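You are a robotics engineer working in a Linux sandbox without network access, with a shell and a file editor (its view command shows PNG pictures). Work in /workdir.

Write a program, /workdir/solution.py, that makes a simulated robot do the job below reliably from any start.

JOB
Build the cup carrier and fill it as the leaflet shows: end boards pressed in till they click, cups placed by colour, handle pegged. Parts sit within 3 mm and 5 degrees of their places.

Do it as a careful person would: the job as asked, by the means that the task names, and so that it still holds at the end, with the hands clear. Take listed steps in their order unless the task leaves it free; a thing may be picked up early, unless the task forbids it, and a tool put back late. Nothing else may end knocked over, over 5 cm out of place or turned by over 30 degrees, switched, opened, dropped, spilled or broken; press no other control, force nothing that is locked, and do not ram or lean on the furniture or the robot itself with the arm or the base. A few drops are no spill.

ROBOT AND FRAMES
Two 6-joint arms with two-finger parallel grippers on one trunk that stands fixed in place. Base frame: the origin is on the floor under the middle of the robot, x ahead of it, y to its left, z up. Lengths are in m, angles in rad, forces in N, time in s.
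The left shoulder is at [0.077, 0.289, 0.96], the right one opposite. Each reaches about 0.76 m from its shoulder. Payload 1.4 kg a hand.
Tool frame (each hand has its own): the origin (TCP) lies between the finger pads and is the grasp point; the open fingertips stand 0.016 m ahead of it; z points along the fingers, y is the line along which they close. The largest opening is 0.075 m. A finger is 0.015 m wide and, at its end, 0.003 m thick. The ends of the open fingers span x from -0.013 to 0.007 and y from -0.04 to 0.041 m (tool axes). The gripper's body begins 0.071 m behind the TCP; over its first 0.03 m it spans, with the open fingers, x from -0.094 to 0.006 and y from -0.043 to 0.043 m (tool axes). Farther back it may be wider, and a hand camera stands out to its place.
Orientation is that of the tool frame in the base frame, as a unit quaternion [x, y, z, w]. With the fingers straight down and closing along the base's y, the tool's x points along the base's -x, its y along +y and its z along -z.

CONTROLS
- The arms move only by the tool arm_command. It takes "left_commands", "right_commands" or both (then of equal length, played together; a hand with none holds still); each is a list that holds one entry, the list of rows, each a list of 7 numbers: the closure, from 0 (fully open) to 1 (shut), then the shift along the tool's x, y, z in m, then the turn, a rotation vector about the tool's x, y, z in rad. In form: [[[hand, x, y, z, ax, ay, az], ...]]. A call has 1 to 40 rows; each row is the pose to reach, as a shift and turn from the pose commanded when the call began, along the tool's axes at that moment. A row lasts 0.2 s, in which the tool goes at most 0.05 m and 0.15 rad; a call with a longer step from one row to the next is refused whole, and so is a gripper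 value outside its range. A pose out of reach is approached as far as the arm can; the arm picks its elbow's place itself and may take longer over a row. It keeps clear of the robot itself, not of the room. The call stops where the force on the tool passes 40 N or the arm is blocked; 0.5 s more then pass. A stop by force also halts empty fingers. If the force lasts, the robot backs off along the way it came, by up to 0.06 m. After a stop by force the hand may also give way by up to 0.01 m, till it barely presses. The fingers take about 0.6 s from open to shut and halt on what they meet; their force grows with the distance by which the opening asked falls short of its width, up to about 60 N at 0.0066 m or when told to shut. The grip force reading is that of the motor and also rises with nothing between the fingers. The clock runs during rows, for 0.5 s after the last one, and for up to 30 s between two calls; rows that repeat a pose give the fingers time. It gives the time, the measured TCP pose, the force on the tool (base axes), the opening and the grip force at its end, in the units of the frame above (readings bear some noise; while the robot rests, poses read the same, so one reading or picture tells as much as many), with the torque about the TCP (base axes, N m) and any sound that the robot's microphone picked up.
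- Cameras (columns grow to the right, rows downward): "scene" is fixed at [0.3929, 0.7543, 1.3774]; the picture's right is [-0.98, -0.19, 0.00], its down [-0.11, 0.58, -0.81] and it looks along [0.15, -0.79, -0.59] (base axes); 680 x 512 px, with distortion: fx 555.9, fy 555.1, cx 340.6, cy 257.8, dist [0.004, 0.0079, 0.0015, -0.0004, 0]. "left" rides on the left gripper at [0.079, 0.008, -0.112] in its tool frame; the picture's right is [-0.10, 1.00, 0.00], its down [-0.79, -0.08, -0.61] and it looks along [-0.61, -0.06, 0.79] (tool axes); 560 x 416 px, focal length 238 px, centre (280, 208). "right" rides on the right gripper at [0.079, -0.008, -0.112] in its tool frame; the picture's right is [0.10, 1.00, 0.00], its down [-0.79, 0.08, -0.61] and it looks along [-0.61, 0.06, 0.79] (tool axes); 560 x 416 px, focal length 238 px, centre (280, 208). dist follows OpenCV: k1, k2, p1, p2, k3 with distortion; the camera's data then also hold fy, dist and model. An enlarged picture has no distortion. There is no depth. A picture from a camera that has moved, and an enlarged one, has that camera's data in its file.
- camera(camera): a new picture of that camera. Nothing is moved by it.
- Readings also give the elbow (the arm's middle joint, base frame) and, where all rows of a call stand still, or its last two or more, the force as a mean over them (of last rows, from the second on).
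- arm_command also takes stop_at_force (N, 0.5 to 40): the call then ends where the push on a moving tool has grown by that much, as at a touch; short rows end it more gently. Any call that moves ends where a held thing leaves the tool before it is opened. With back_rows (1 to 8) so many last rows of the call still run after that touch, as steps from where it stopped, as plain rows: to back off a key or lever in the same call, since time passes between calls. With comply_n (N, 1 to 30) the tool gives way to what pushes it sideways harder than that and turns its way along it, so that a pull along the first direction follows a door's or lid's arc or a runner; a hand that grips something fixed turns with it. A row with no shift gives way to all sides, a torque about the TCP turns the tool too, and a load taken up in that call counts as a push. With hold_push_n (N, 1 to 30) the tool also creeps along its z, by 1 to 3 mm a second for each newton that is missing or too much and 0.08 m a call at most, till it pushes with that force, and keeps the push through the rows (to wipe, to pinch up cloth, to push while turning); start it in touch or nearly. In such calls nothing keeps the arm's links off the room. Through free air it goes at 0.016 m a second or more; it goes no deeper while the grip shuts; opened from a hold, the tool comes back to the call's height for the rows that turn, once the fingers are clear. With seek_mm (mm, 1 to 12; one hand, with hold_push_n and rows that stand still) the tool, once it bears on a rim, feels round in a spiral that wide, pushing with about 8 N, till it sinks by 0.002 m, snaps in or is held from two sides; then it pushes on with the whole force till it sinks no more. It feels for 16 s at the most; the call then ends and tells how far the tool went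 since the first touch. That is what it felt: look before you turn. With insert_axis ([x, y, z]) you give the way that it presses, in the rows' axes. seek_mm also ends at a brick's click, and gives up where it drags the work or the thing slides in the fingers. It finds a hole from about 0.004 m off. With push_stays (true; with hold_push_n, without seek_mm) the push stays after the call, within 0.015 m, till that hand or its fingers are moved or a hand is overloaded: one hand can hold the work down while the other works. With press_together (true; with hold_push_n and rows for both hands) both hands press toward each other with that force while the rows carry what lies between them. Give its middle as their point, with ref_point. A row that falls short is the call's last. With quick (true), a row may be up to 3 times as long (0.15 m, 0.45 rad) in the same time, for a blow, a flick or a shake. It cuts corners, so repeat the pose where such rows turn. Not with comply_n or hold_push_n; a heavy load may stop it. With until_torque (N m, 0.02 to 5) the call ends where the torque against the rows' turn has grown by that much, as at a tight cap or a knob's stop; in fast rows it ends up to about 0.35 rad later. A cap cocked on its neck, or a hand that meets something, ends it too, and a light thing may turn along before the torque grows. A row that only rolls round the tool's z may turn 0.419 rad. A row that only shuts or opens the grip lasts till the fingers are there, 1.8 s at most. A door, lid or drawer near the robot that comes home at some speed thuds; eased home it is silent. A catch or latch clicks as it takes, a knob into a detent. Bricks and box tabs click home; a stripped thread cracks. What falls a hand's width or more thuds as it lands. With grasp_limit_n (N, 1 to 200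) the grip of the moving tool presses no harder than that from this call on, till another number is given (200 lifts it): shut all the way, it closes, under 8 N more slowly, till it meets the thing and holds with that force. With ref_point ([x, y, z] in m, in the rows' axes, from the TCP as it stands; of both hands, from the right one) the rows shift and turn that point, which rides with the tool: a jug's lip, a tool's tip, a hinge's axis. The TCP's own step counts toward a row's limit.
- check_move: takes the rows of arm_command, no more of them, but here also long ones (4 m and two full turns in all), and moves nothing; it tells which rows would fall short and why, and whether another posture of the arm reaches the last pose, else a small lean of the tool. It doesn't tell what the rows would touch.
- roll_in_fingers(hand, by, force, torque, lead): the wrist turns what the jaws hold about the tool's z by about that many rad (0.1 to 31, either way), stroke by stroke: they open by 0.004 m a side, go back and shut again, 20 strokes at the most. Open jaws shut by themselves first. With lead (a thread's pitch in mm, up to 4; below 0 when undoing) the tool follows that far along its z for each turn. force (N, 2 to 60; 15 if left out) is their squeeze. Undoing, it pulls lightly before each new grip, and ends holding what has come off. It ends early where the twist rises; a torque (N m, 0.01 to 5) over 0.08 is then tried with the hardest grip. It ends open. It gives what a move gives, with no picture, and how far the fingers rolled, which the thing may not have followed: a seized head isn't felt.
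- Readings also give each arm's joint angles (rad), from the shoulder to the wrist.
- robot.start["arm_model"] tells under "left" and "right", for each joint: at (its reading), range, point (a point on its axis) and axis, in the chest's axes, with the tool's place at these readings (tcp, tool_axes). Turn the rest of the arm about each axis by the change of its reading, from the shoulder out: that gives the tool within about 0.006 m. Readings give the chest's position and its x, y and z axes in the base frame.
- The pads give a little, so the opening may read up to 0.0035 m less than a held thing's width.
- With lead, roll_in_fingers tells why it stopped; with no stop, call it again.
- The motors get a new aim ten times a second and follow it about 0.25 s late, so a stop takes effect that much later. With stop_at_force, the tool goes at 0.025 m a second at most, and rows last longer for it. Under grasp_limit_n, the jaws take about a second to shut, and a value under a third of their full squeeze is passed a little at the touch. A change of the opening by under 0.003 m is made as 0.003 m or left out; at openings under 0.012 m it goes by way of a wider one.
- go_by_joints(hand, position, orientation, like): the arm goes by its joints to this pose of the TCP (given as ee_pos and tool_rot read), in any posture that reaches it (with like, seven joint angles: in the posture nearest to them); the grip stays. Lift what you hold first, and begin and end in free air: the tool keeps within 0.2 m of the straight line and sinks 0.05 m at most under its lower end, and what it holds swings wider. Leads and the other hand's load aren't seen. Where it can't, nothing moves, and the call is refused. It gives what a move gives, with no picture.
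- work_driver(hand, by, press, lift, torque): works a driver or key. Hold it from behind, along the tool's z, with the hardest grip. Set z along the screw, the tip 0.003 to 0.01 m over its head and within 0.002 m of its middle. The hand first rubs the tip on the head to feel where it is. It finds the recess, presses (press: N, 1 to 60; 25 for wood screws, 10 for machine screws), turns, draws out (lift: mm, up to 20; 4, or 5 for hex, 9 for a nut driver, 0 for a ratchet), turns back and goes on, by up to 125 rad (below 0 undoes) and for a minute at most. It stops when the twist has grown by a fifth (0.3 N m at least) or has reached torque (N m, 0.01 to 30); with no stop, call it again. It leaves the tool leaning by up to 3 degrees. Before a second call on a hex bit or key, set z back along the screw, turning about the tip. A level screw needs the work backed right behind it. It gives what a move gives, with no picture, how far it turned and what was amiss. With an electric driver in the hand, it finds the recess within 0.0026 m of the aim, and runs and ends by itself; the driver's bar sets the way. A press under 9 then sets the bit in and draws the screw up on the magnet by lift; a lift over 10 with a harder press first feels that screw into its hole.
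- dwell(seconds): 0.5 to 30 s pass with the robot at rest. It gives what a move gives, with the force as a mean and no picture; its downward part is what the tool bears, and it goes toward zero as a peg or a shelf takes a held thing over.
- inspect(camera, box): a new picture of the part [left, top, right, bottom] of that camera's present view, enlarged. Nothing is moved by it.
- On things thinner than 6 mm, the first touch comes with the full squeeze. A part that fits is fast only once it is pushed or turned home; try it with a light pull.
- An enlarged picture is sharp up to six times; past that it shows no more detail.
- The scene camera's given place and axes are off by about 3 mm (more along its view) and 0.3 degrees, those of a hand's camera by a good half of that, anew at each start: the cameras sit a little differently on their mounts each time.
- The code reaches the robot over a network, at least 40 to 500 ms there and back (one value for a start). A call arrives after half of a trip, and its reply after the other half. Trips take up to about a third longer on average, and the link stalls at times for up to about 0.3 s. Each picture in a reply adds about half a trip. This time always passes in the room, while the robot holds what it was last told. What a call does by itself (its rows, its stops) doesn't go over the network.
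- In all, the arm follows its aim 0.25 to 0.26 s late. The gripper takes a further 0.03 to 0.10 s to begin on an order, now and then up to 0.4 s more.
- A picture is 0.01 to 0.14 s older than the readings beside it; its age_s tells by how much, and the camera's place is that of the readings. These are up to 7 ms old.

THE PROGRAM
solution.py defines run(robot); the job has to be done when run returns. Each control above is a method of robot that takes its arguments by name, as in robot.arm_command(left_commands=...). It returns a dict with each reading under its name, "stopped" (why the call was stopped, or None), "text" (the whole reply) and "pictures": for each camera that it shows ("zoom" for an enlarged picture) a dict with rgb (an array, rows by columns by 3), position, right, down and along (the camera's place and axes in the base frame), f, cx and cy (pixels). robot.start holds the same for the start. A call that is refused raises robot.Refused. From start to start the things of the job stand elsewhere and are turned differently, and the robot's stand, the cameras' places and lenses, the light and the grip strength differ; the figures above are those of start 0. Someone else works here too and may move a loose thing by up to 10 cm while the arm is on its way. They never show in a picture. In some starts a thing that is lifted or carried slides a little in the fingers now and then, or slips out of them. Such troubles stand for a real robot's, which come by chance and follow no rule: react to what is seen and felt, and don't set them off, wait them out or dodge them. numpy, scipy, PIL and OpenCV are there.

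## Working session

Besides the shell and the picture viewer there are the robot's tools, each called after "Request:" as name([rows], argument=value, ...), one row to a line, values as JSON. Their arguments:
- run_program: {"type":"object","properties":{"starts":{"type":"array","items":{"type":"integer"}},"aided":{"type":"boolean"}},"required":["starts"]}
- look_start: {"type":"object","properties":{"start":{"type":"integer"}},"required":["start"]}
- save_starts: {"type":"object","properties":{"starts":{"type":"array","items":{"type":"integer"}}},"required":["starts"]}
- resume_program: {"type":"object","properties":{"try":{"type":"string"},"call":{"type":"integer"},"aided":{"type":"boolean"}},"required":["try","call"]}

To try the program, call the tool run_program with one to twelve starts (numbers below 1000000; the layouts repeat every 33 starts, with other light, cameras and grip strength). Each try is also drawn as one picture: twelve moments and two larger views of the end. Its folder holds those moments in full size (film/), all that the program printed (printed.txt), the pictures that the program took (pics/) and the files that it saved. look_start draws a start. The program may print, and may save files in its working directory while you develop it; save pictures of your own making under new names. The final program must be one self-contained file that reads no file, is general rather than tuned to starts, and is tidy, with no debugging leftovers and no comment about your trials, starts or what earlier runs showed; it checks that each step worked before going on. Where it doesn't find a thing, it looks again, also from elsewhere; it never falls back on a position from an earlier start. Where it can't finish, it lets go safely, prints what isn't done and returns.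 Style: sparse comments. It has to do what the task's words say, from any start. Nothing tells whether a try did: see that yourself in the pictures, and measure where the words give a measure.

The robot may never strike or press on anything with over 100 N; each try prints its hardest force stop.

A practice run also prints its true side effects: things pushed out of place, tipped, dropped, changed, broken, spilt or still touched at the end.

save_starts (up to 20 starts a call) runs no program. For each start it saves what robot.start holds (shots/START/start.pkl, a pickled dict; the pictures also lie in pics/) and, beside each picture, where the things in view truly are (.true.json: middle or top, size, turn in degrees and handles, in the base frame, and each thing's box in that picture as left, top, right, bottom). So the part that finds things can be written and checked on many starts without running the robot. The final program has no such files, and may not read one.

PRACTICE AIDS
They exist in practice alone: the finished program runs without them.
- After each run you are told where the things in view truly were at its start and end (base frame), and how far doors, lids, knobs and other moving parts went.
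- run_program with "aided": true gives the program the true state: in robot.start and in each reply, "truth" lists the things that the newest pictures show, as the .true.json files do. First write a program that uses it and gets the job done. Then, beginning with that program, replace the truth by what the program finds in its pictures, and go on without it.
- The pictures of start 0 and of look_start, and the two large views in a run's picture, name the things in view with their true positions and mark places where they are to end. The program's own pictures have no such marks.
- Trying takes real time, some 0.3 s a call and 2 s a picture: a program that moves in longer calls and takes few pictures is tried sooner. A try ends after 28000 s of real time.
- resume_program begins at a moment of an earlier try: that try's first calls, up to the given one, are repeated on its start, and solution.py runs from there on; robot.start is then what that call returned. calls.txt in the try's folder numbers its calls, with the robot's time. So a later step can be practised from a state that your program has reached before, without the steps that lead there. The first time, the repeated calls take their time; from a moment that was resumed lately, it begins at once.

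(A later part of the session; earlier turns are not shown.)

View /workdir/dev/v/a.png

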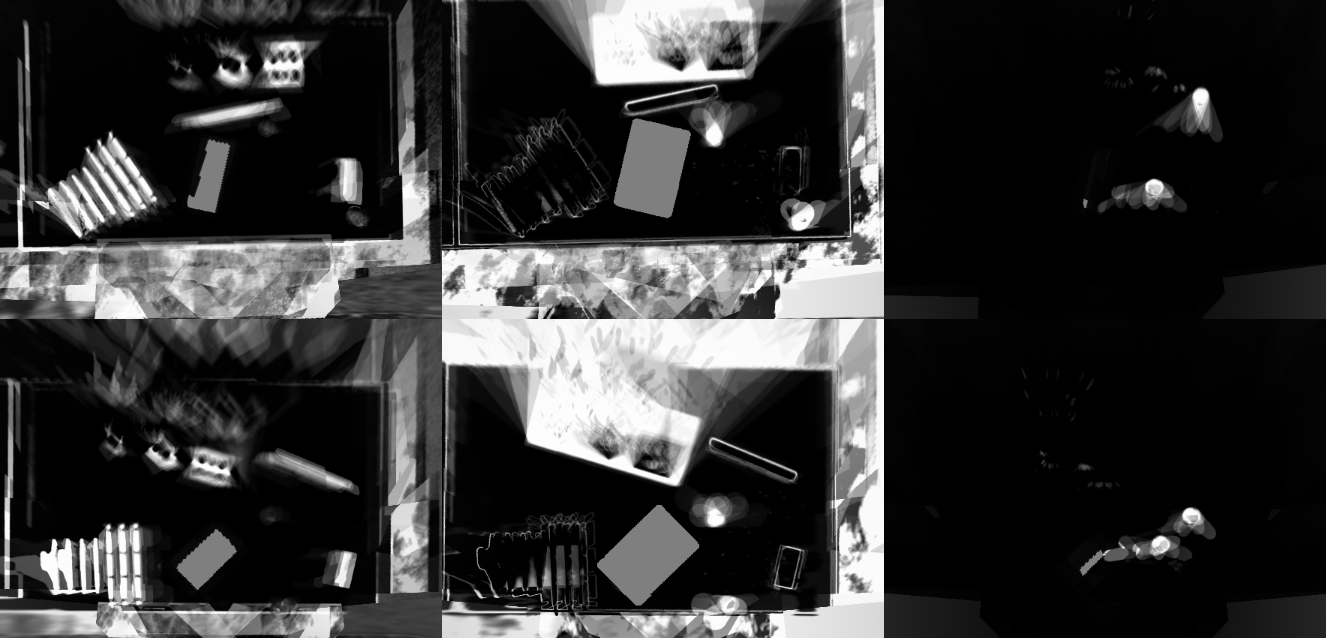

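```bash
cd /workdir; ls; ls dev dev/src; wc -l dev/src/*.py
```

```text
dev
pics
runs
shots
solution.py
start0
dev:
X.pkl
__pycache__
cal1.pkl
dbg.py
grid.py
k.py
kin0.py
mont.py
obs.pkl
rect.py
sf.py
spy.py
src
sv0.pkl
sv1.pkl
sv12.pkl
sv14.pkl
sv15.pkl
sv16.pkl
sv21.pkl
sv28.pkl
sv3.pkl
sv5.pkl
t1.py
t10.py
t11.py
t12.py
t2.py
t3.py
t4.py
t5.py
t6.py
t7.py
t8.py
t9.py
top.py
v

dev/src:
a_geom.py
b_shapes.py
c_vision.py
d_kin.py
e_find.py
f_hand.py
g_survey.py
   82 dev/src/a_geom.py
  154 dev/src/b_shapes.py
  280 dev/src/c_vision.py
   46 dev/src/d_kin.py
   84 dev/src/e_find.py
  164 dev/src/f_hand.py
   76 dev/src/g_survey.py
  886 total
```

```bash
cd /workdir/dev/src; cat a_geom.py b_shapes.py
```

```text
import itertools
import math

import cv2
import numpy as np
from scipy import ndimage
from scipy.optimize import least_squares
from scipy.spatial import cKDTree
from scipy.spatial.transform import Rotation

MM = 1e-3
DEG = math.pi / 180
TABLE = 0.73
EX, EY, EZ = np.eye(3)
DOWN = np.diag([-1.0, 1.0, -1.0, 1.0])
norm, inv = np.linalg.norm, np.linalg.inv


class Failed(Exception):
    pass


# ---------------------------------------------------------------- poses

def ramp(x, lo, hi):
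    return np.clip((x - lo) / (hi - lo), 0, 1)


def unit(v):
    return v / np.maximum(norm(v, axis=-1, keepdims=True), 1e-12)


def wrap(a, period=2 * math.pi):
    return (a + period / 2) % period - period / 2


def pose(p=(0, 0, 0), r=(0, 0, 0)):
    T = np.eye(4)
    T[:3, :3] = r if np.ndim(r) == 2 else cv2.Rodrigues(np.array(r, float))[0]
    T[:3, 3] = p
    return T


def shift(x=0.0, y=0.0, z=0.0):
    return pose((x, y, z))


def turn(x=0.0, y=0.0, z=0.0):
    return pose(r=(x, y, z))


def flat(x, y, yaw, z=TABLE):
    return pose((x, y, z), (0, 0, yaw))


def hanging(x, y, z, heading=0.0, lean=0.0, sway=0.0):
    """A tool pose with the fingers down; angles in degrees, a lean takes the fingertips toward the heading."""
    return flat(x, y, heading * DEG, z) @ turn(y=-lean * DEG) @ turn(x=sway * DEG) @ DOWN


def twist(T):
    return np.r_[T[:3, 3], Rotation.from_matrix(T[:3, :3]).as_rotvec()]


def untwist(d):
    return pose(d[:3], d[3:])


def apply(T, X):
    return np.asarray(X) @ T[:3, :3].T + T[:3, 3]


def yaw_of(T):
    return math.atan2(T[1, 0], T[0, 0])


def between(A, B, s):
    return A @ untwist(s * twist(inv(A) @ B))


def spread(xy, z, tilt, yaw):
    return np.array([xy * MM, xy * MM, z * MM, tilt * DEG, tilt * DEG, yaw * DEG])
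# ---------------------------------------------------------------- shapes of the parts (drawn in mm)

def trapezoids(loops, normal):
    u = unit(np.cross(normal, np.eye(3)[np.argmin(np.abs(normal))]))
    v = np.cross(normal, u)
    a = np.vstack(loops)
    b = np.vstack([np.roll(loop, -1, 0) for loop in loops])
    ua, ub = a @ u, b @ u
    cuts = np.unique(np.round(ua, 4))
    out = []
    for lo, hi in zip(cuts, cuts[1:]):
        k = (ua - (lo + hi) / 2) * (ub - (lo + hi) / 2) < 0
        p, q = (a[k] + (b[k] - a[k]) * ((c - ua[k]) / (ub[k] - ua[k]))[:, None] for c in (lo, hi))
        order = np.argsort((p + q) @ v)
        out += [[p[i], q[i], q[j], p[j]] for i, j in zip(order[::2], order[1::2])]
    return out


def band(lower, upper):
    n = len(lower)
    return [[np.array([lower[i], lower[(i + 1) % n], upper[(i + 1) % n], upper[i]])] for i in range(n)]


def tube(rings):
    return [face for lower, upper in zip(rings, rings[1:]) for face in band(lower, upper)]


def solid(rings, holes=(), pockets=()):
    """Faces of a body lofted through rings; holes run right through it, pockets open at its last ring."""
    faces = tube(rings)
    for h in (*holes, *pockets):
        faces += tube([ring[::-1] for ring in h])
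    faces.append([rings[0][::-1]] + [h[0] for h in holes])
    faces.append([rings[-1]] + [h[-1][::-1] for h in (*holes, *pockets)])
    return faces + [[h[0]] for h in pockets]


class Shape:
    """A mesh: quads that hide things, and edges with the normals of their two faces."""

    def __init__(self, faces, hue=None, grain=4):
        self.hue = hue
        quads, normals, sides = [], [], {}
        for loops in faces:
            loops = [p[norm(p - np.roll(p, 1, 0), axis=1) > 1e-6] for p in loops]
            area = np.cross(loops[0], np.roll(loops[0], -1, 0)).sum(0) if len(loops[0]) > 2 else np.zeros(3)
            if norm(area) < 1e-6:
                continue
            n = unit(area)
            simple = len(loops) == 1 and len(loops[0]) <= 4
            parts = [loops[0][[0, 1, 2, -1]]] if simple else trapezoids(loops, n)
            quads += parts
            normals += [n] * len(parts)
            for p in loops:
                keys = [tuple(x) for x in np.round(p, 4)]
                for a, b in zip(keys, keys[1:] + keys[:1]):
                    sides[a, b] = n
        edges = [(a, b, n, sides[b, a]) for (a, b), n in sides.items()
                 if a < b and (b, a) in sides and n @ sides[b, a] < 0.9995]
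        self.a, self.b, self.n1, self.n2 = np.array(edges).transpose(1, 0, 2) * [[[MM]], [[MM]], [[1]], [[1]]]
        self.sharp = (self.n1 * self.n2).sum(1) < 0.87
        self.quads, self.normals = np.array(quads) * MM, np.array(normals)
        self.lo, self.hi = self.quads.min((0, 1)), self.quads.max((0, 1))
        self.centre, self.radius = (self.lo + self.hi) / 2, norm(self.hi - self.lo) / 2
        self.corners = np.array(list(itertools.product(*zip(self.lo, self.hi))))
        dots = np.vstack([scatter(quad, n, grain * MM) for quad, n in zip(self.quads, self.normals)])
        keep = np.unique(np.round(dots[:, :3] / (0.6 * grain * MM)), axis=0, return_index=True)[1]
        self.dots, self.facing = dots[keep, :3], dots[keep, 3:]


def scatter(quad, normal, gap):
    a, b, c, d = quad
    u = np.linspace(0, 1, int(max(norm(b - a), norm(c - d)) / gap) + 2)[:, None, None]
    v = np.linspace(0, 1, int(max(norm(d - a), norm(c - b)) / gap) + 2)[:, None]
    X = ((a + u * (b - a)) * (1 - v) + (d + u * (c - d)) * v).reshape(-1, 3)
    return np.c_[X, np.tile(normal, (len(X), 1))]


def oblong(hx, hy, z, x=0, y=0, cut=0):
    pts = [(hx, cut - hy), (hx, hy - cut), (hx - cut, hy), (cut - hx, hy),
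           (-hx, hy - cut), (-hx, cut - hy), (cut - hx, -hy), (hx - cut, -hy)]
    return np.array([(x + a, y + b, z) for a, b in (pts if cut else pts[1::2])], float)


def circle(r, z, x=0, n=32):
    a = np.arange(n) * 2 * math.pi / n
    return np.c_[x + r * np.cos(a), r * np.sin(a), np.full(n, float(z))]


def block(x0, x1, y0, y1, z0, z1):
    return solid([oblong((x1 - x0) / 2, (y1 - y0) / 2, z, (x0 + x1) / 2, (y0 + y1) / 2) for z in (z0, z1)])


def plate(half, thick, holes=()):
    """An upright board along x from the right half of its outline: rows of (x, z, bevel, up)."""
    half = np.array([(*p, 0, 0)[:4] for p in half], float)
    x, z, bevel, up = np.vstack([half, half[::-1] * [-1, 1, 1, 1]]).T
    face = z - bevel * up
    rings = [np.c_[x, y + 0 * x, h] for y, h in
             ((thick / 2, face), (thick / 2 - bevel, z), (bevel - thick / 2, z), (-thick / 2, face))]
    return solid(rings, holes)


def notch(x, width, mouth, root, cut, bevel=0):
    up = 1 if mouth > root else -1
    h = up * width / 2
    pts = [(x + h + up * cut, mouth, bevel, up), (x + h, mouth - up * cut), (x + h, root),
           (x - h, root), (x - h, mouth - up * cut), (x - h - up * cut, mouth, bevel, up)]
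    return [p for p in pts if p[0] > 0]


def window(hx, hz, z, y):
    return oblong(hx, hz, 0, 0, z)[:, [0, 2, 1]] + [0, y, 0]


def pocket(hx, hy, x, y, cut):
    return [oblong(hx, hy, 6, x, y), oblong(hx, hy, 14 - cut, x, y), oblong(hx + cut, hy + cut, 14, x, y)]


PITCH = 62
HOLE_Z = 122
PEG_X = 107
END_EDGE = [(74, 50), (40, 66), (18.5, 100), (18.5, 131), (11.5, 138)]
CUP_WALL = [(21, 0), (23.6, 8), (24.3, 72), (21.3, 72), (20, 8)]

BASE = Shape(solid([oblong(116, 77, z, cut=5) for z in (0, 14)], pockets=(
    [pocket(107.5, 3.4, 0, y, 1) for y in (-PITCH, 0, PITCH)]
    + [pocket(4.3, 10.3, x, y, 1) for x in (-93, 93) for y in (-31, 31)])), 'wood')
LONG = Shape(plate([(106, 0, 1, -1), (107, 1), (107, 50, 1, 1)] + notch(93, 9, 50, 29, 2, 1)
                   + notch(31, 9, 50, 29, 2, 1), 6), 'wood')
CROSS = Shape(plate(notch(0, 7.2, 0, 21, 2) + notch(PITCH, 7.2, 0, 21, 2) + [(74, 0), (74, 42)], 8), 'wood')
END = Shape(plate(notch(0, 7.2, 8, 29, 2) + [(21, 8), (21, 1.5), (22.5, 0), (39.5, 0), (41, 1.5), (41, 8)]
                  + notch(PITCH, 7.2, 8, 29, 2) + [(74, 8)] + END_EDGE, 8,
                  [[window(7.5 + c, 8.6 + c, HOLE_Z, y) for c, y in ((1.2, 4), (0, 2.8), (0, -2.8), (1.2, -4))]]),
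            'wood')
BAR = Shape(solid([oblong(122, 7, z, cut=2.5) for z in (-8, 8)],
                  [[circle(r, z, x, 16) for r, z in ((3.6, -8), (3.6, 7), (4.6, 8))] for x in (-PEG_X, PEG_X)]), 'wood')
PEG = Shape(solid([circle(r, z, n=24) for r, z in
                   ((2, -25), (3.2, -23), (3.2, 0), (7, 0), (7, 21), (5, 24))]), 'red')
CUPS = {hue: Shape(solid([circle(r, z) for r, z in CUP_WALL]), hue) for hue in ('blue', 'white', 'green')}
RACK = Shape(block(-56, 56, -125, 125, 0, 20))
LEAFLET = Shape(solid([oblong(2, 150, 0, 2), oblong(2, 150, 230, 130)]), 'white', 8)
STAND = Shape(solid([oblong(50, 20, z) for z in (0, 28)],
                    [[circle(4, z, x, 12) for z in (0, 28)] for x in (-25, 25)]), 'wood')

# The finger, in tool axes: (height over the TCP, its back edge in x, its thickness).
FINGER_CUTS = [(-16, -5, 3), (0, -19, 6), (10, -29, 8), (30, -60, 16), (45, -96, 23), (62, -96, 25)]
FINGERS = [Shape(solid([oblong((6.5 - x) / 2, t / 2, -h, (6.5 + x) / 2, side * t / 2)
                        for h, x, t in FINGER_CUTS[::-1]])) for side in (-1, 1)]
PALM = Shape(block(-96, 7, -44, 44, -90, -62) + solid([circle(32, z, -44, 8) for z in (-200, -90)]), grain=9)
BOOM = Shape(block(-15, 70, -14, 14, -128, -115) + block(66, 102, -26, 26, -140, -106), grain=9)
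LIMBS = [Shape(block(-45, 45, -45, 45, -40, 300), grain=25), Shape(block(-40, 285, -40, 40, -20, 95), grain=25),
         Shape(block(-35, 35, -40, 40, -105, 35), grain=20)]
TRUNK = Shape(block(-100, 70, -70, 70, 600, 860) + block(-100, 110, -240, 240, 860, 1150), grain=20)
```

```bash
cd /workdir/dev/src; cat c_vision.py d_kin.py e_find.py
```

```text
# ---------------------------------------------------------------- fitting the shapes to pictures

class Node:
    """A frame that rides on its parent; it may carry a shape, and `play` is how far it may be from where it was."""

    def __init__(self, name, shape=None, T=None, parent=None, play=None):
        self.name, self.shape, self.parent, self.play = name, shape, parent, play
        self.T = np.eye(4) if T is None else T
        self.seat = None

    def world(self):
        return self.T if self.parent is None else self.parent.world() @ self.T

    def chain(self):
        return [self] + ([] if self.parent is None else self.parent.chain())

    def attach(self, parent):
        T = self.world()
        self.parent, self.T = parent, T if parent is None else inv(parent.world()) @ T

    def dots(self):
        return apply(self.world(), self.shape.dots)

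    def middle(self):
        return apply(self.world(), self.shape.centre)


def camera_pose(picture):
    u, _, vt = np.linalg.svd(np.c_[picture['right'], picture['down'], picture['along']])
    return pose(picture['position'], u @ vt)


def sample(image, uv):
    flat_uv = np.asarray(uv, np.float32).reshape(-1, 2)
    n = len(flat_uv)
    grid = np.zeros((n // 1024 + 1, 1024, 2), np.float32)
    grid.reshape(-1, 2)[:n] = flat_uv
    out = cv2.remap(image, grid, None, cv2.INTER_LINEAR, borderMode=cv2.BORDER_REPLICATE)
    return out.reshape(-1, *image.shape[2:])[:n].reshape(np.shape(uv)[:-1] + image.shape[2:])


def hue_score(tone, hue):
    """How well tones (log colours, less that of the cloth) agree with a hue."""
    a, b, light = tone[..., 0] - tone[..., 1], tone[..., 1] - tone[..., 2], tone.mean(-1)
    if hue == 'wood':
        return ramp(a + b, 0.35, 0.58) * ramp(b - 0.35 * a, -0.05, 0.05) * ramp(a, 0, 0.1)
    if hue == 'red':
        return ramp(a - 2 * b, 0.1, 0.35) * ramp(a, 0.2, 0.4)
    if hue == 'green':
        return ramp(b - a, 0.15, 0.3) * ramp(a, 0.1, 0)
    if hue == 'blue':
        return ramp(-a - b, 0.15, 0.35)
    if hue == 'white':
        return ramp(np.hypot(a - 0.17, b - 0.2), 0.2, 0.12) * ramp(light, -0.7, -0.4)
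    if hue == 'dark':
        return ramp(light, -0.1, -0.4)
    return ramp(np.hypot(a, b), 0.14, 0.07)


class View:
    """A hand's picture, taken from the frame `eye` past the nodes in `body`."""

    def __init__(self, picture, eye, body=(), cloth=None):
        self.eye, self.body = eye, list(body)
        self.f = float(picture['f'])
        self.c = np.array([picture['cx'], picture['cy']], float) - PIXEL_MIDDLE
        self.rgb = np.ascontiguousarray(picture['rgb'])
        self.size = np.array(self.rgb.shape[1::-1])
        self.cloth = self.commonest_tone() if cloth is None else cloth
        self.tones = {}

    def commonest_tone(self):
        spots = np.mgrid[0.3:0.7:0.005, -0.45:0.45:0.005, TABLE:TABLE + 1].reshape(3, -1).T
        tone = np.log(sample(cv2.blur(self.rgb, (5, 5)), self.project(spots[self.sees(spots, [])])) + 14.0)
        chroma = np.diff(tone)
        near = norm(chroma[::20, None] - chroma, axis=2) < 0.04
        return np.median(tone[near[near.sum(1).argmax()]], 0).astype(np.float32)

    def tone(self, blur):
        if blur not in self.tones:
            self.tones[blur] = np.log(cv2.GaussianBlur(self.rgb.astype(np.float32), (0, 0), blur) + 14) - self.cloth
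        return self.tones[blur]

    def freeze(self):
        """Cuts the view loose from its hand, which may then move on."""
        self.eye = Node('eye', T=self.eye.world())
        self.body = [Node(n.name, n.shape, inv(self.eye.T) @ n.world(), self.eye) for n in self.body]
        return self

    def cover(self, nodes):
        """The pixels that the nodes or the robot take up."""
        mask = np.zeros(self.rgb.shape[:2], np.uint8)
        for node in [*nodes, *self.body]:
            P = apply(inv(self.eye.world()) @ node.world(), node.shape.quads)
            for quad in np.round(self.pixels(P[P[..., 2].min(1) > 0.01])).astype(np.int32):
                cv2.fillConvexPoly(mask, quad, 1)
        return cv2.dilate(mask, np.ones((5, 5), np.uint8))

    def pixels(self, P):
        return self.f * P[..., :2] / np.maximum(P[..., 2:], 1e-3) + self.c

    def project(self, X):
        return self.pixels(apply(inv(self.eye.world()), X))

    def inside(self, uv, margin=2):
        return ((uv >= margin) & (uv <= self.size - 1 - margin)).all(-1)

    def rays(self, uv):
        uv = np.asarray(uv, float)
        return np.concatenate([(uv - self.c) / self.f, np.ones(uv.shape[:-1] + (1,))], -1)

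    def on_level(self, uv, z):
        T = self.eye.world()
        d = self.rays(uv) @ T[:3, :3].T
        return T[:3, 3] + d * ((z - T[2, 3]) / d[..., 2:])

    def sees(self, X, hiders, slack=0.4 * MM):
        from_world = inv(self.eye.world())
        P = apply(from_world, X)
        seen = (P[:, 2] > 0.02) & self.inside(self.pixels(P))
        reach = 1 - slack / norm(P, axis=1)
        for node in [*self.body, *hiders]:
            pick = np.flatnonzero(seen)
            if not len(pick):
                break
            s, T = node.shape, from_world @ node.world()
            origin, d = inv(T)[:3, 3], P[pick] @ T[:3, :3] + 1e-12
            t0, t1 = (s.lo - origin) / d, (s.hi - origin) / d
            enter, leave = np.minimum(t0, t1).max(1), np.maximum(t0, t1).min(1)
            near = (enter <= leave) & (leave > 0) & (enter < reach[pick])
            if not near.any():
                continue
            pick, d = pick[near], d[near]
            depth = ((s.quads[:, 0] - origin) * s.normals).sum(1)
            front = depth < -1e-7
            V = s.quads[front] - origin
            walls = np.cross(V, np.roll(V, -1, 1)).transpose(1, 2, 0)
            i, j = np.nonzero(np.logical_and.reduce([d @ wall <= 1e-14 for wall in walls]))
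            t = depth[front][j] / np.minimum((d[i] * s.normals[front][j]).sum(1), -1e-12)
            seen[pick[i[t < reach[pick[i]]]]] = False
        return seen

    def shows(self, node, hiders):
        """The area, in pixels, over which the node should show, and the part of it that has its hue."""
        T, s = node.world(), node.shape
        step = len(s.dots) // 400 + 1
        X = apply(T, s.dots[::step] + 0.5 * MM * s.facing[::step])
        sight = self.eye.world()[:3, 3] - X
        area = (sight * (s.facing[::step] @ T[:3, :3].T)).sum(1) / norm(sight, axis=1) ** 3
        area = np.maximum(area, 0) * self.sees(X, hiders) * step * (3.5 * MM * self.f) ** 2
        return area.sum(), area @ hue_score(sample(self.tone(0.7), self.project(X)), s.hue)


PIXEL_MIDDLE = 0.5


class Outline:
    """Points on the edges of a node that a view can see, and the picture's edges near each of them."""

    def __init__(self, view, node, hiders, gap):
        self.view, self.node = view, node
        s, T = node.shape, inv(view.eye.world()) @ node.world()
        sight = unit(inv(T)[:3, 3] - (s.a + s.b) / 2)
        f1, f2 = (s.n1 * sight).sum(1), (s.n2 * sight).sum(1)
        rim = (f1 > 0) != (f2 > 0)
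        A, B = apply(T, s.a), apply(T, s.b)
        k = np.flatnonzero((rim | (s.sharp & (f1 > 0))) & (np.maximum(A[:, 2], B[:, 2]) > 0.03))
        length = norm(np.cross(s.b[k] - s.a[k], sight[k]), axis=1) * view.f / np.maximum((A + B)[k, 2] / 2, 0.08)
        count = np.clip(np.round(length / gap), 1, 150).astype(int)
        e = np.repeat(k, count)
        along = (np.arange(len(e)) - np.repeat(np.cumsum(count) - count, count) + 0.5) / np.repeat(count, count)
        span = np.repeat(length / count, count)
        X = s.a[e] + (s.b - s.a)[e] * along[:, None]
        ok = span > 1.2
        ok[ok] = view.sees(apply(node.world(), X[ok]), hiders)
        e = e[ok]
        self.X, self.span, self.rim = X[ok], np.minimum(span[ok], gap), rim[e]
        self.tangent, self.out = unit(s.b - s.a)[e], unit(s.n1 + s.n2)[e]
        self.weight = self.span / gap
        self.edge = e

    def locate(self):
        T = inv(self.view.eye.world()) @ self.node.world()
        self.P = apply(T, self.X)
        return self.view.pixels(self.P)

    def aim(self):
        self.uv = self.locate()
        R = (inv(self.view.eye.world()) @ self.node.world())[:3, :3]
        self.along = unit(self.view.pixels(self.P + 1e-4 * self.tangent @ R.T) - self.uv)
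        self.normal = self.along[:, ::-1] * [1, -1]
        outward = self.view.pixels(self.P + 1e-4 * self.out @ R.T) - self.uv
        self.normal *= np.where((self.normal * outward).sum(1) < 0, -1, 1)[:, None]

    def profile(self, reach, blur):
        """Strength of the picture's edges along each point's normal."""
        self.aim()
        step = max(0.5, blur * 0.6)
        pad = int(round((1.2 + blur) / step))
        offsets = np.arange(-int(reach / step) - pad, int(reach / step) + pad + 1) * step
        side = np.linspace(-0.4, 0.4, 5)[:, None, None] * self.span[:, None] * self.along
        grid = (self.uv + side)[:, :, None] + offsets[:, None] * self.normal[:, None]
        tone = sample(self.view.tone(blur), grid).mean(0)
        slope = (tone[:, pad + 1:tone.shape[1] - pad + 1] - tone[:, pad - 1:-pad - 1]) * (0.6 + blur) / step
        grey = slope.mean(2)
        strength = np.sqrt(grey ** 2 + 1.5 * ((slope - grey[..., None]) ** 2).sum(2))
        own = hue_score(tone, self.node.shape.hue)
        inner, outer = own[:, :-2 * pad], own[:, 2 * pad:]
        fits = np.where(self.rim[:, None], inner, np.maximum(inner, outer))
        return offsets[pad:-pad], strength, 0.1 + 0.9 * fits

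    def search(self, reach, blur):
        offsets, g, fits = self.profile(reach, blur)
        left, mid, right = g[:, :-2], g[:, 1:-1], g[:, 2:]
        worth = np.where((mid > left) & (mid >= right), ramp(mid, 0.015, 0.3) ** 0.7 * fits[:, 1:-1], 0)
        where = offsets[1:-1] + (offsets[1] - offsets[0]) * np.clip(
            (right - left) / np.maximum(2 * (2 * mid - left - right), 1e-9), -0.5, 0.5)
        top = np.argsort(-worth, 1)[:, :5]
        self.found, self.worth = np.take_along_axis(where, top, 1), np.take_along_axis(worth, top, 1)

    def match(self, width):
        miss = self.found - ((self.locate() - self.uv) * self.normal).sum(1)[:, None]
        w = self.worth * np.exp(-0.5 * (miss / width) ** 2)
        total = w.sum(1)
        return (w * miss).sum(1) / (total + 1e-9), total / (total + 0.12)

    def jacobian(self, free):
        eye, P = self.view.eye.world(), self.P
        grad = np.c_[self.normal, -(self.normal * P[:, :2]).sum(1) / P[:, 2]] * (self.view.f / P[:, 2:]) @ eye[:3, :3].T
        X = apply(eye, P)
        J = np.zeros((len(P), 6 * len(free)))
        for i, node in enumerate(free):
            sign = (node in self.node.chain()) - (node in self.view.eye.chain())
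            if sign:
                T = node.world()
                J[:, 6 * i:6 * i + 6] = sign * np.c_[grad @ T[:3, :3], np.cross(X - T[:3, 3], grad) @ T[:3, :3]]
        return J


COARSE = [(14, 2.0, 6, 3), (7, 1.2, 3, 1.5), (4, 0.7, 1.5, 0.7), (3, 0.7, 0.8, 0.6)]
FINE = COARSE[1:]


class Fit:
    """Moves the nodes in `free` (node: spread of its prior) till the edges of `nodes` lie on those in the views."""

    def __init__(self, views, nodes, hiders, free, stages=COARSE, priors=None, gap=9):
        order = list(free)
        priors = {**{n: n.T if n.seat is None else n.seat for n in order}, **(priors or {})}
        stiff = np.concatenate([np.maximum(free[n], 1e-6) ** -2.0 for n in order] or [np.zeros(0)])
        H = np.diag(stiff)
        for k, (reach, blur, wide, narrow) in enumerate(stages):
            if k in (0, len(stages) - 2):
                lines = [Outline(v, n, hiders, gap) for v in views for n in nodes]
                lines = [o for o in lines if len(o.X)]
            for o in lines:
                o.search(reach, blur)
            J = np.vstack([o.jacobian(order) for o in lines] or [np.zeros((0, len(stiff)))])
            for width in np.geomspace(wide, narrow, 6) if lines and order else ():
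                miss, w = np.hstack([np.array(o.match(width)) * [o.weight ** 0, o.weight] for o in lines])
                w = w / (1.0 + width) ** 2
                off = np.concatenate([twist(inv(priors[n]) @ n.T) for n in order])
                H = J.T @ (J * w[:, None]) + np.diag(stiff)
                step = 1.3 * np.linalg.solve(H, J.T @ (w * miss) - stiff * off)
                for i, n in enumerate(order):
                    n.T = n.T @ untwist(step[6 * i:6 * i + 6])
        self.lines, self.order, self.covariance = lines, order, np.linalg.inv(H)
        self.cost = sum(((twist(inv(priors[n]) @ n.T) / np.maximum(free[n], 1e-6)) ** 2).sum() for n in order)
        for o in lines:
            o.hold = o.match(0.8)[1]

    def support(self, nodes, view=None):
        """The share of the nodes' edge points that the pictures bear out, and their number."""
        lines = [o for o in self.lines if o.node in nodes and view in (None, o.view)]
        count = sum(o.weight.sum() for o in lines)
        return sum((o.hold * o.weight).sum() for o in lines) / max(count, 1e-6), count

    def doubt(self, node):
        i = 6 * self.order.index(node)
        return np.sqrt(np.diag(self.covariance)[i:i + 6])
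# ---------------------------------------------------------------- the arm's joints

Q_LOW = np.array([-2.583, -1.536, 0.035, -1.536, 0.035, -2.059])
Q_HIGH = np.array([3.019, 2.059, 3.054, 1.536, 3.107, 2.059])
UPPER_ARM, FOREARM, FOREARM_BEND = 0.264, math.hypot(0.245, 0.06), math.atan2(0.06, 0.245)
WRIST_LINK, WRIST = 0.074, np.array([-0.044, 0.0, -0.1663])


def links(side, q):
    """The frames of the six joints and the tool's pose; side is 1 for the left arm, -1 for the right."""
    steps = [(shift(0.06, 0.3 * side, 0.96), turn(z=-side * q[0])), (shift(x=0.02), turn(y=q[1])),
             (shift(z=UPPER_ARM), turn(y=q[2] - math.pi / 2)), (shift(0.245, 0, 0.06), turn(y=q[3] - math.pi / 2)),
             (shift(z=-WRIST_LINK), turn(x=side * (q[4] - math.pi / 2))), (np.eye(4), turn(z=side * q[5]))]
    frames = list(itertools.accumulate((a @ b for a, b in steps), np.matmul))
    return frames + [frames[-1] @ DOWN @ pose(-WRIST)]


def forward(side, q):
    return links(side, q)[-1]


def joint_rates(side, q):
    frames = links(side, q)
    axes = np.array([sign * F[:3, k] for F, k, sign in zip(frames, (2, 1, 1, 1, 0, 2), (-side, 1, 1, 1, side, side))])
    arms = frames[-1][:3, 3] - np.array([F[:3, 3] for F in frames[:6]])
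    return np.r_[np.cross(axes, arms).T, axes.T]


def backward(side, T, offsets=0.0):
    """Joint angles (elbow up) for one pose or a stack of poses, and how far they stay inside their limits."""
    R = T[..., :3, :3]
    x, y, z = np.moveaxis(T[..., :3, 3] + R @ WRIST - [0.06, 0.3 * side, 0.96], -1, 0)
    az = np.arctan2(y, x)
    c, s = np.cos(az)[..., None], np.sin(az)[..., None]
    M = R @ DOWN[:3, :3]
    radial, sideways, up = c * M[..., 0, :] + s * M[..., 1, :], c * M[..., 1, :] - s * M[..., 0, :], M[..., 2, :]
    pitch = np.arctan2(radial[..., 2], up[..., 2])
    r, h = np.hypot(x, y) - 0.02 + WRIST_LINK * np.sin(pitch), z + WRIST_LINK * np.cos(pitch)
    cos_elbow = (r * r + h * h - UPPER_ARM ** 2 - FOREARM ** 2) / (2 * UPPER_ARM * FOREARM)
    elbow = np.arccos(np.clip(cos_elbow, -1, 1))
    q2 = np.arctan2(r, h) - np.arctan2(FOREARM * np.sin(elbow), UPPER_ARM + FOREARM * np.cos(elbow))
    q3 = elbow + FOREARM_BEND
    q = np.stack([-side * az, q2, q3, pitch + math.pi - q2 - q3,
                  math.pi / 2 - side * np.arcsin(np.clip(sideways[..., 2], -1, 1)),
                  side * np.arctan2(sideways[..., 0], sideways[..., 1])], -1) - offsets
    return q, np.minimum(np.minimum(q - Q_LOW, Q_HIGH - q).min(-1), 3 * (0.97 - cos_elbow))
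# ---------------------------------------------------------------- finding things on the table

CELL = 2 * MM
ANYWHERE = np.array([[0.1, -0.76], [1.0, 0.76]])


def lattice(bounds):
    return np.stack(np.meshgrid(*(np.arange(lo, hi, CELL) for lo, hi in bounds.T), indexing='ij'), -1)


def overhead(views, hue, spots, z, known):
    """A map of the level z: 1 where the views show the hue, -1 where they show another, 0 where unseen."""
    total, weight = np.zeros((2,) + spots.shape[:2], np.float32)
    for view in views:
        T = inv(view.eye.world())
        P = (spots @ T[:3, :2].T + (T[:3, 2] * z + T[:3, 3])).astype(np.float32)
        uv = view.pixels(P).astype(np.float32)
        free = 1 - view.cover(known).astype(np.float32)
        score = (2 * hue_score(view.tone(0.7), hue) - 1) * free
        w = (P[..., 2] > 0.05) * (0.4 / norm(P, axis=-1)) ** 3
        total += w * cv2.remap(score.astype(np.float32), uv, None, cv2.INTER_LINEAR)
        weight += w * cv2.remap(free, uv, None, cv2.INTER_LINEAR)
    return total / (weight + 0.02)


def table_bounds(views):
    spots = lattice(ANYWHERE)
    cloth = ndimage.binary_opening(overhead(views, 'cloth', spots, TABLE, []) > 0.3, np.ones((7, 7)))
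    labels, count = ndimage.label(cloth)
    if not count:
        raise Failed('the table is not in sight')
    sizes = np.bincount(labels.ravel())[1:]
    return np.percentile(spots[np.isin(labels, 1 + np.flatnonzero(sizes > 0.3 * sizes.max()))], [0.2, 99.8], axis=0)


def footprint(root, nodes):
    quads = np.vstack([apply(inv(root.world()) @ n.world(), n.shape.quads) for n in nodes])[..., 1::-1] / CELL
    half = int(norm(quads, axis=-1).max()) + 7
    inner = np.zeros((2 * half + 1,) * 2, np.uint8)
    for quad in np.round((quads + half) * 16).astype(np.int32):
        cv2.fillConvexPoly(inner, quad, 1, shift=4)
    inner = ndimage.binary_fill_holes(inner)
    away = ndimage.distance_transform_edt(~inner)
    ring = (away > 1) & (away < 5.5)
    return (inner / inner.sum() - 0.7 * ring / ring.sum()).astype(np.float32), half


def likely_places(views, root, nodes, known, bounds, level, period):
    """Poses on the table at which the nodes' footprint stands out, best first."""
    template, half = footprint(root, nodes)
    spots = lattice(bounds + [[-half * CELL], [half * CELL]])
    seen = overhead(views, nodes[0].shape.hue, spots, TABLE + level, known)
    best, yaws = np.full((2,) + seen.shape, -1, np.float32)
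    for yaw in np.arange(0, period + 1e-6, min(2.5 / half, 0.26)):
        M = cv2.getRotationMatrix2D((half, half), yaw / DEG, 1)
        score = cv2.filter2D(seen, -1, cv2.warpAffine(template, M, template.shape))
        yaws[score > best] = yaw
        best = np.maximum(best, score)
    best[((spots < bounds[0]) | (spots > bounds[1])).any(-1)] = -1
    while best.max() > 0.35:
        k = np.unravel_index(best.argmax(), best.shape)
        yield flat(*spots[k], yaws[k])
        best[norm(spots - spots[k], axis=-1) < 0.014] = -1


def evidence(views, nodes, hiders, fit):
    """From 0 to 1: how well edges and hues bear the nodes out."""
    area, hue = np.sum([v.shows(n, hiders) for v in views for n in nodes], 0)
    share, count = fit.support(nodes)
    return share * min(1, 1.25 * hue / (area + 1e-6)) * count / (count + 2)


def search(views, root, nodes, known, bounds, level, period, play=spread(8, 0, 0, 5), count=5):
    """Puts `root` where the views show its nodes best, and tells the evidence for that."""
    best = 0.0, root.T
    hiders = known + nodes
    for place in itertools.islice(likely_places(views, root, nodes, known, bounds, level, period), count):
        for yaw in (0, math.pi)[:1 + (period > math.pi)]:
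            root.T = place @ turn(z=yaw)
            chosen = sorted(views, key=lambda v: -v.shows(nodes[len(nodes) // 2], hiders)[0])[:4]
            fit = Fit(chosen, nodes, hiders, {root: play})
            best = max(best, (evidence(chosen, nodes, hiders, fit), root.T), key=lambda b: b[0])
    root.T = best[1]
    return best[0]
```

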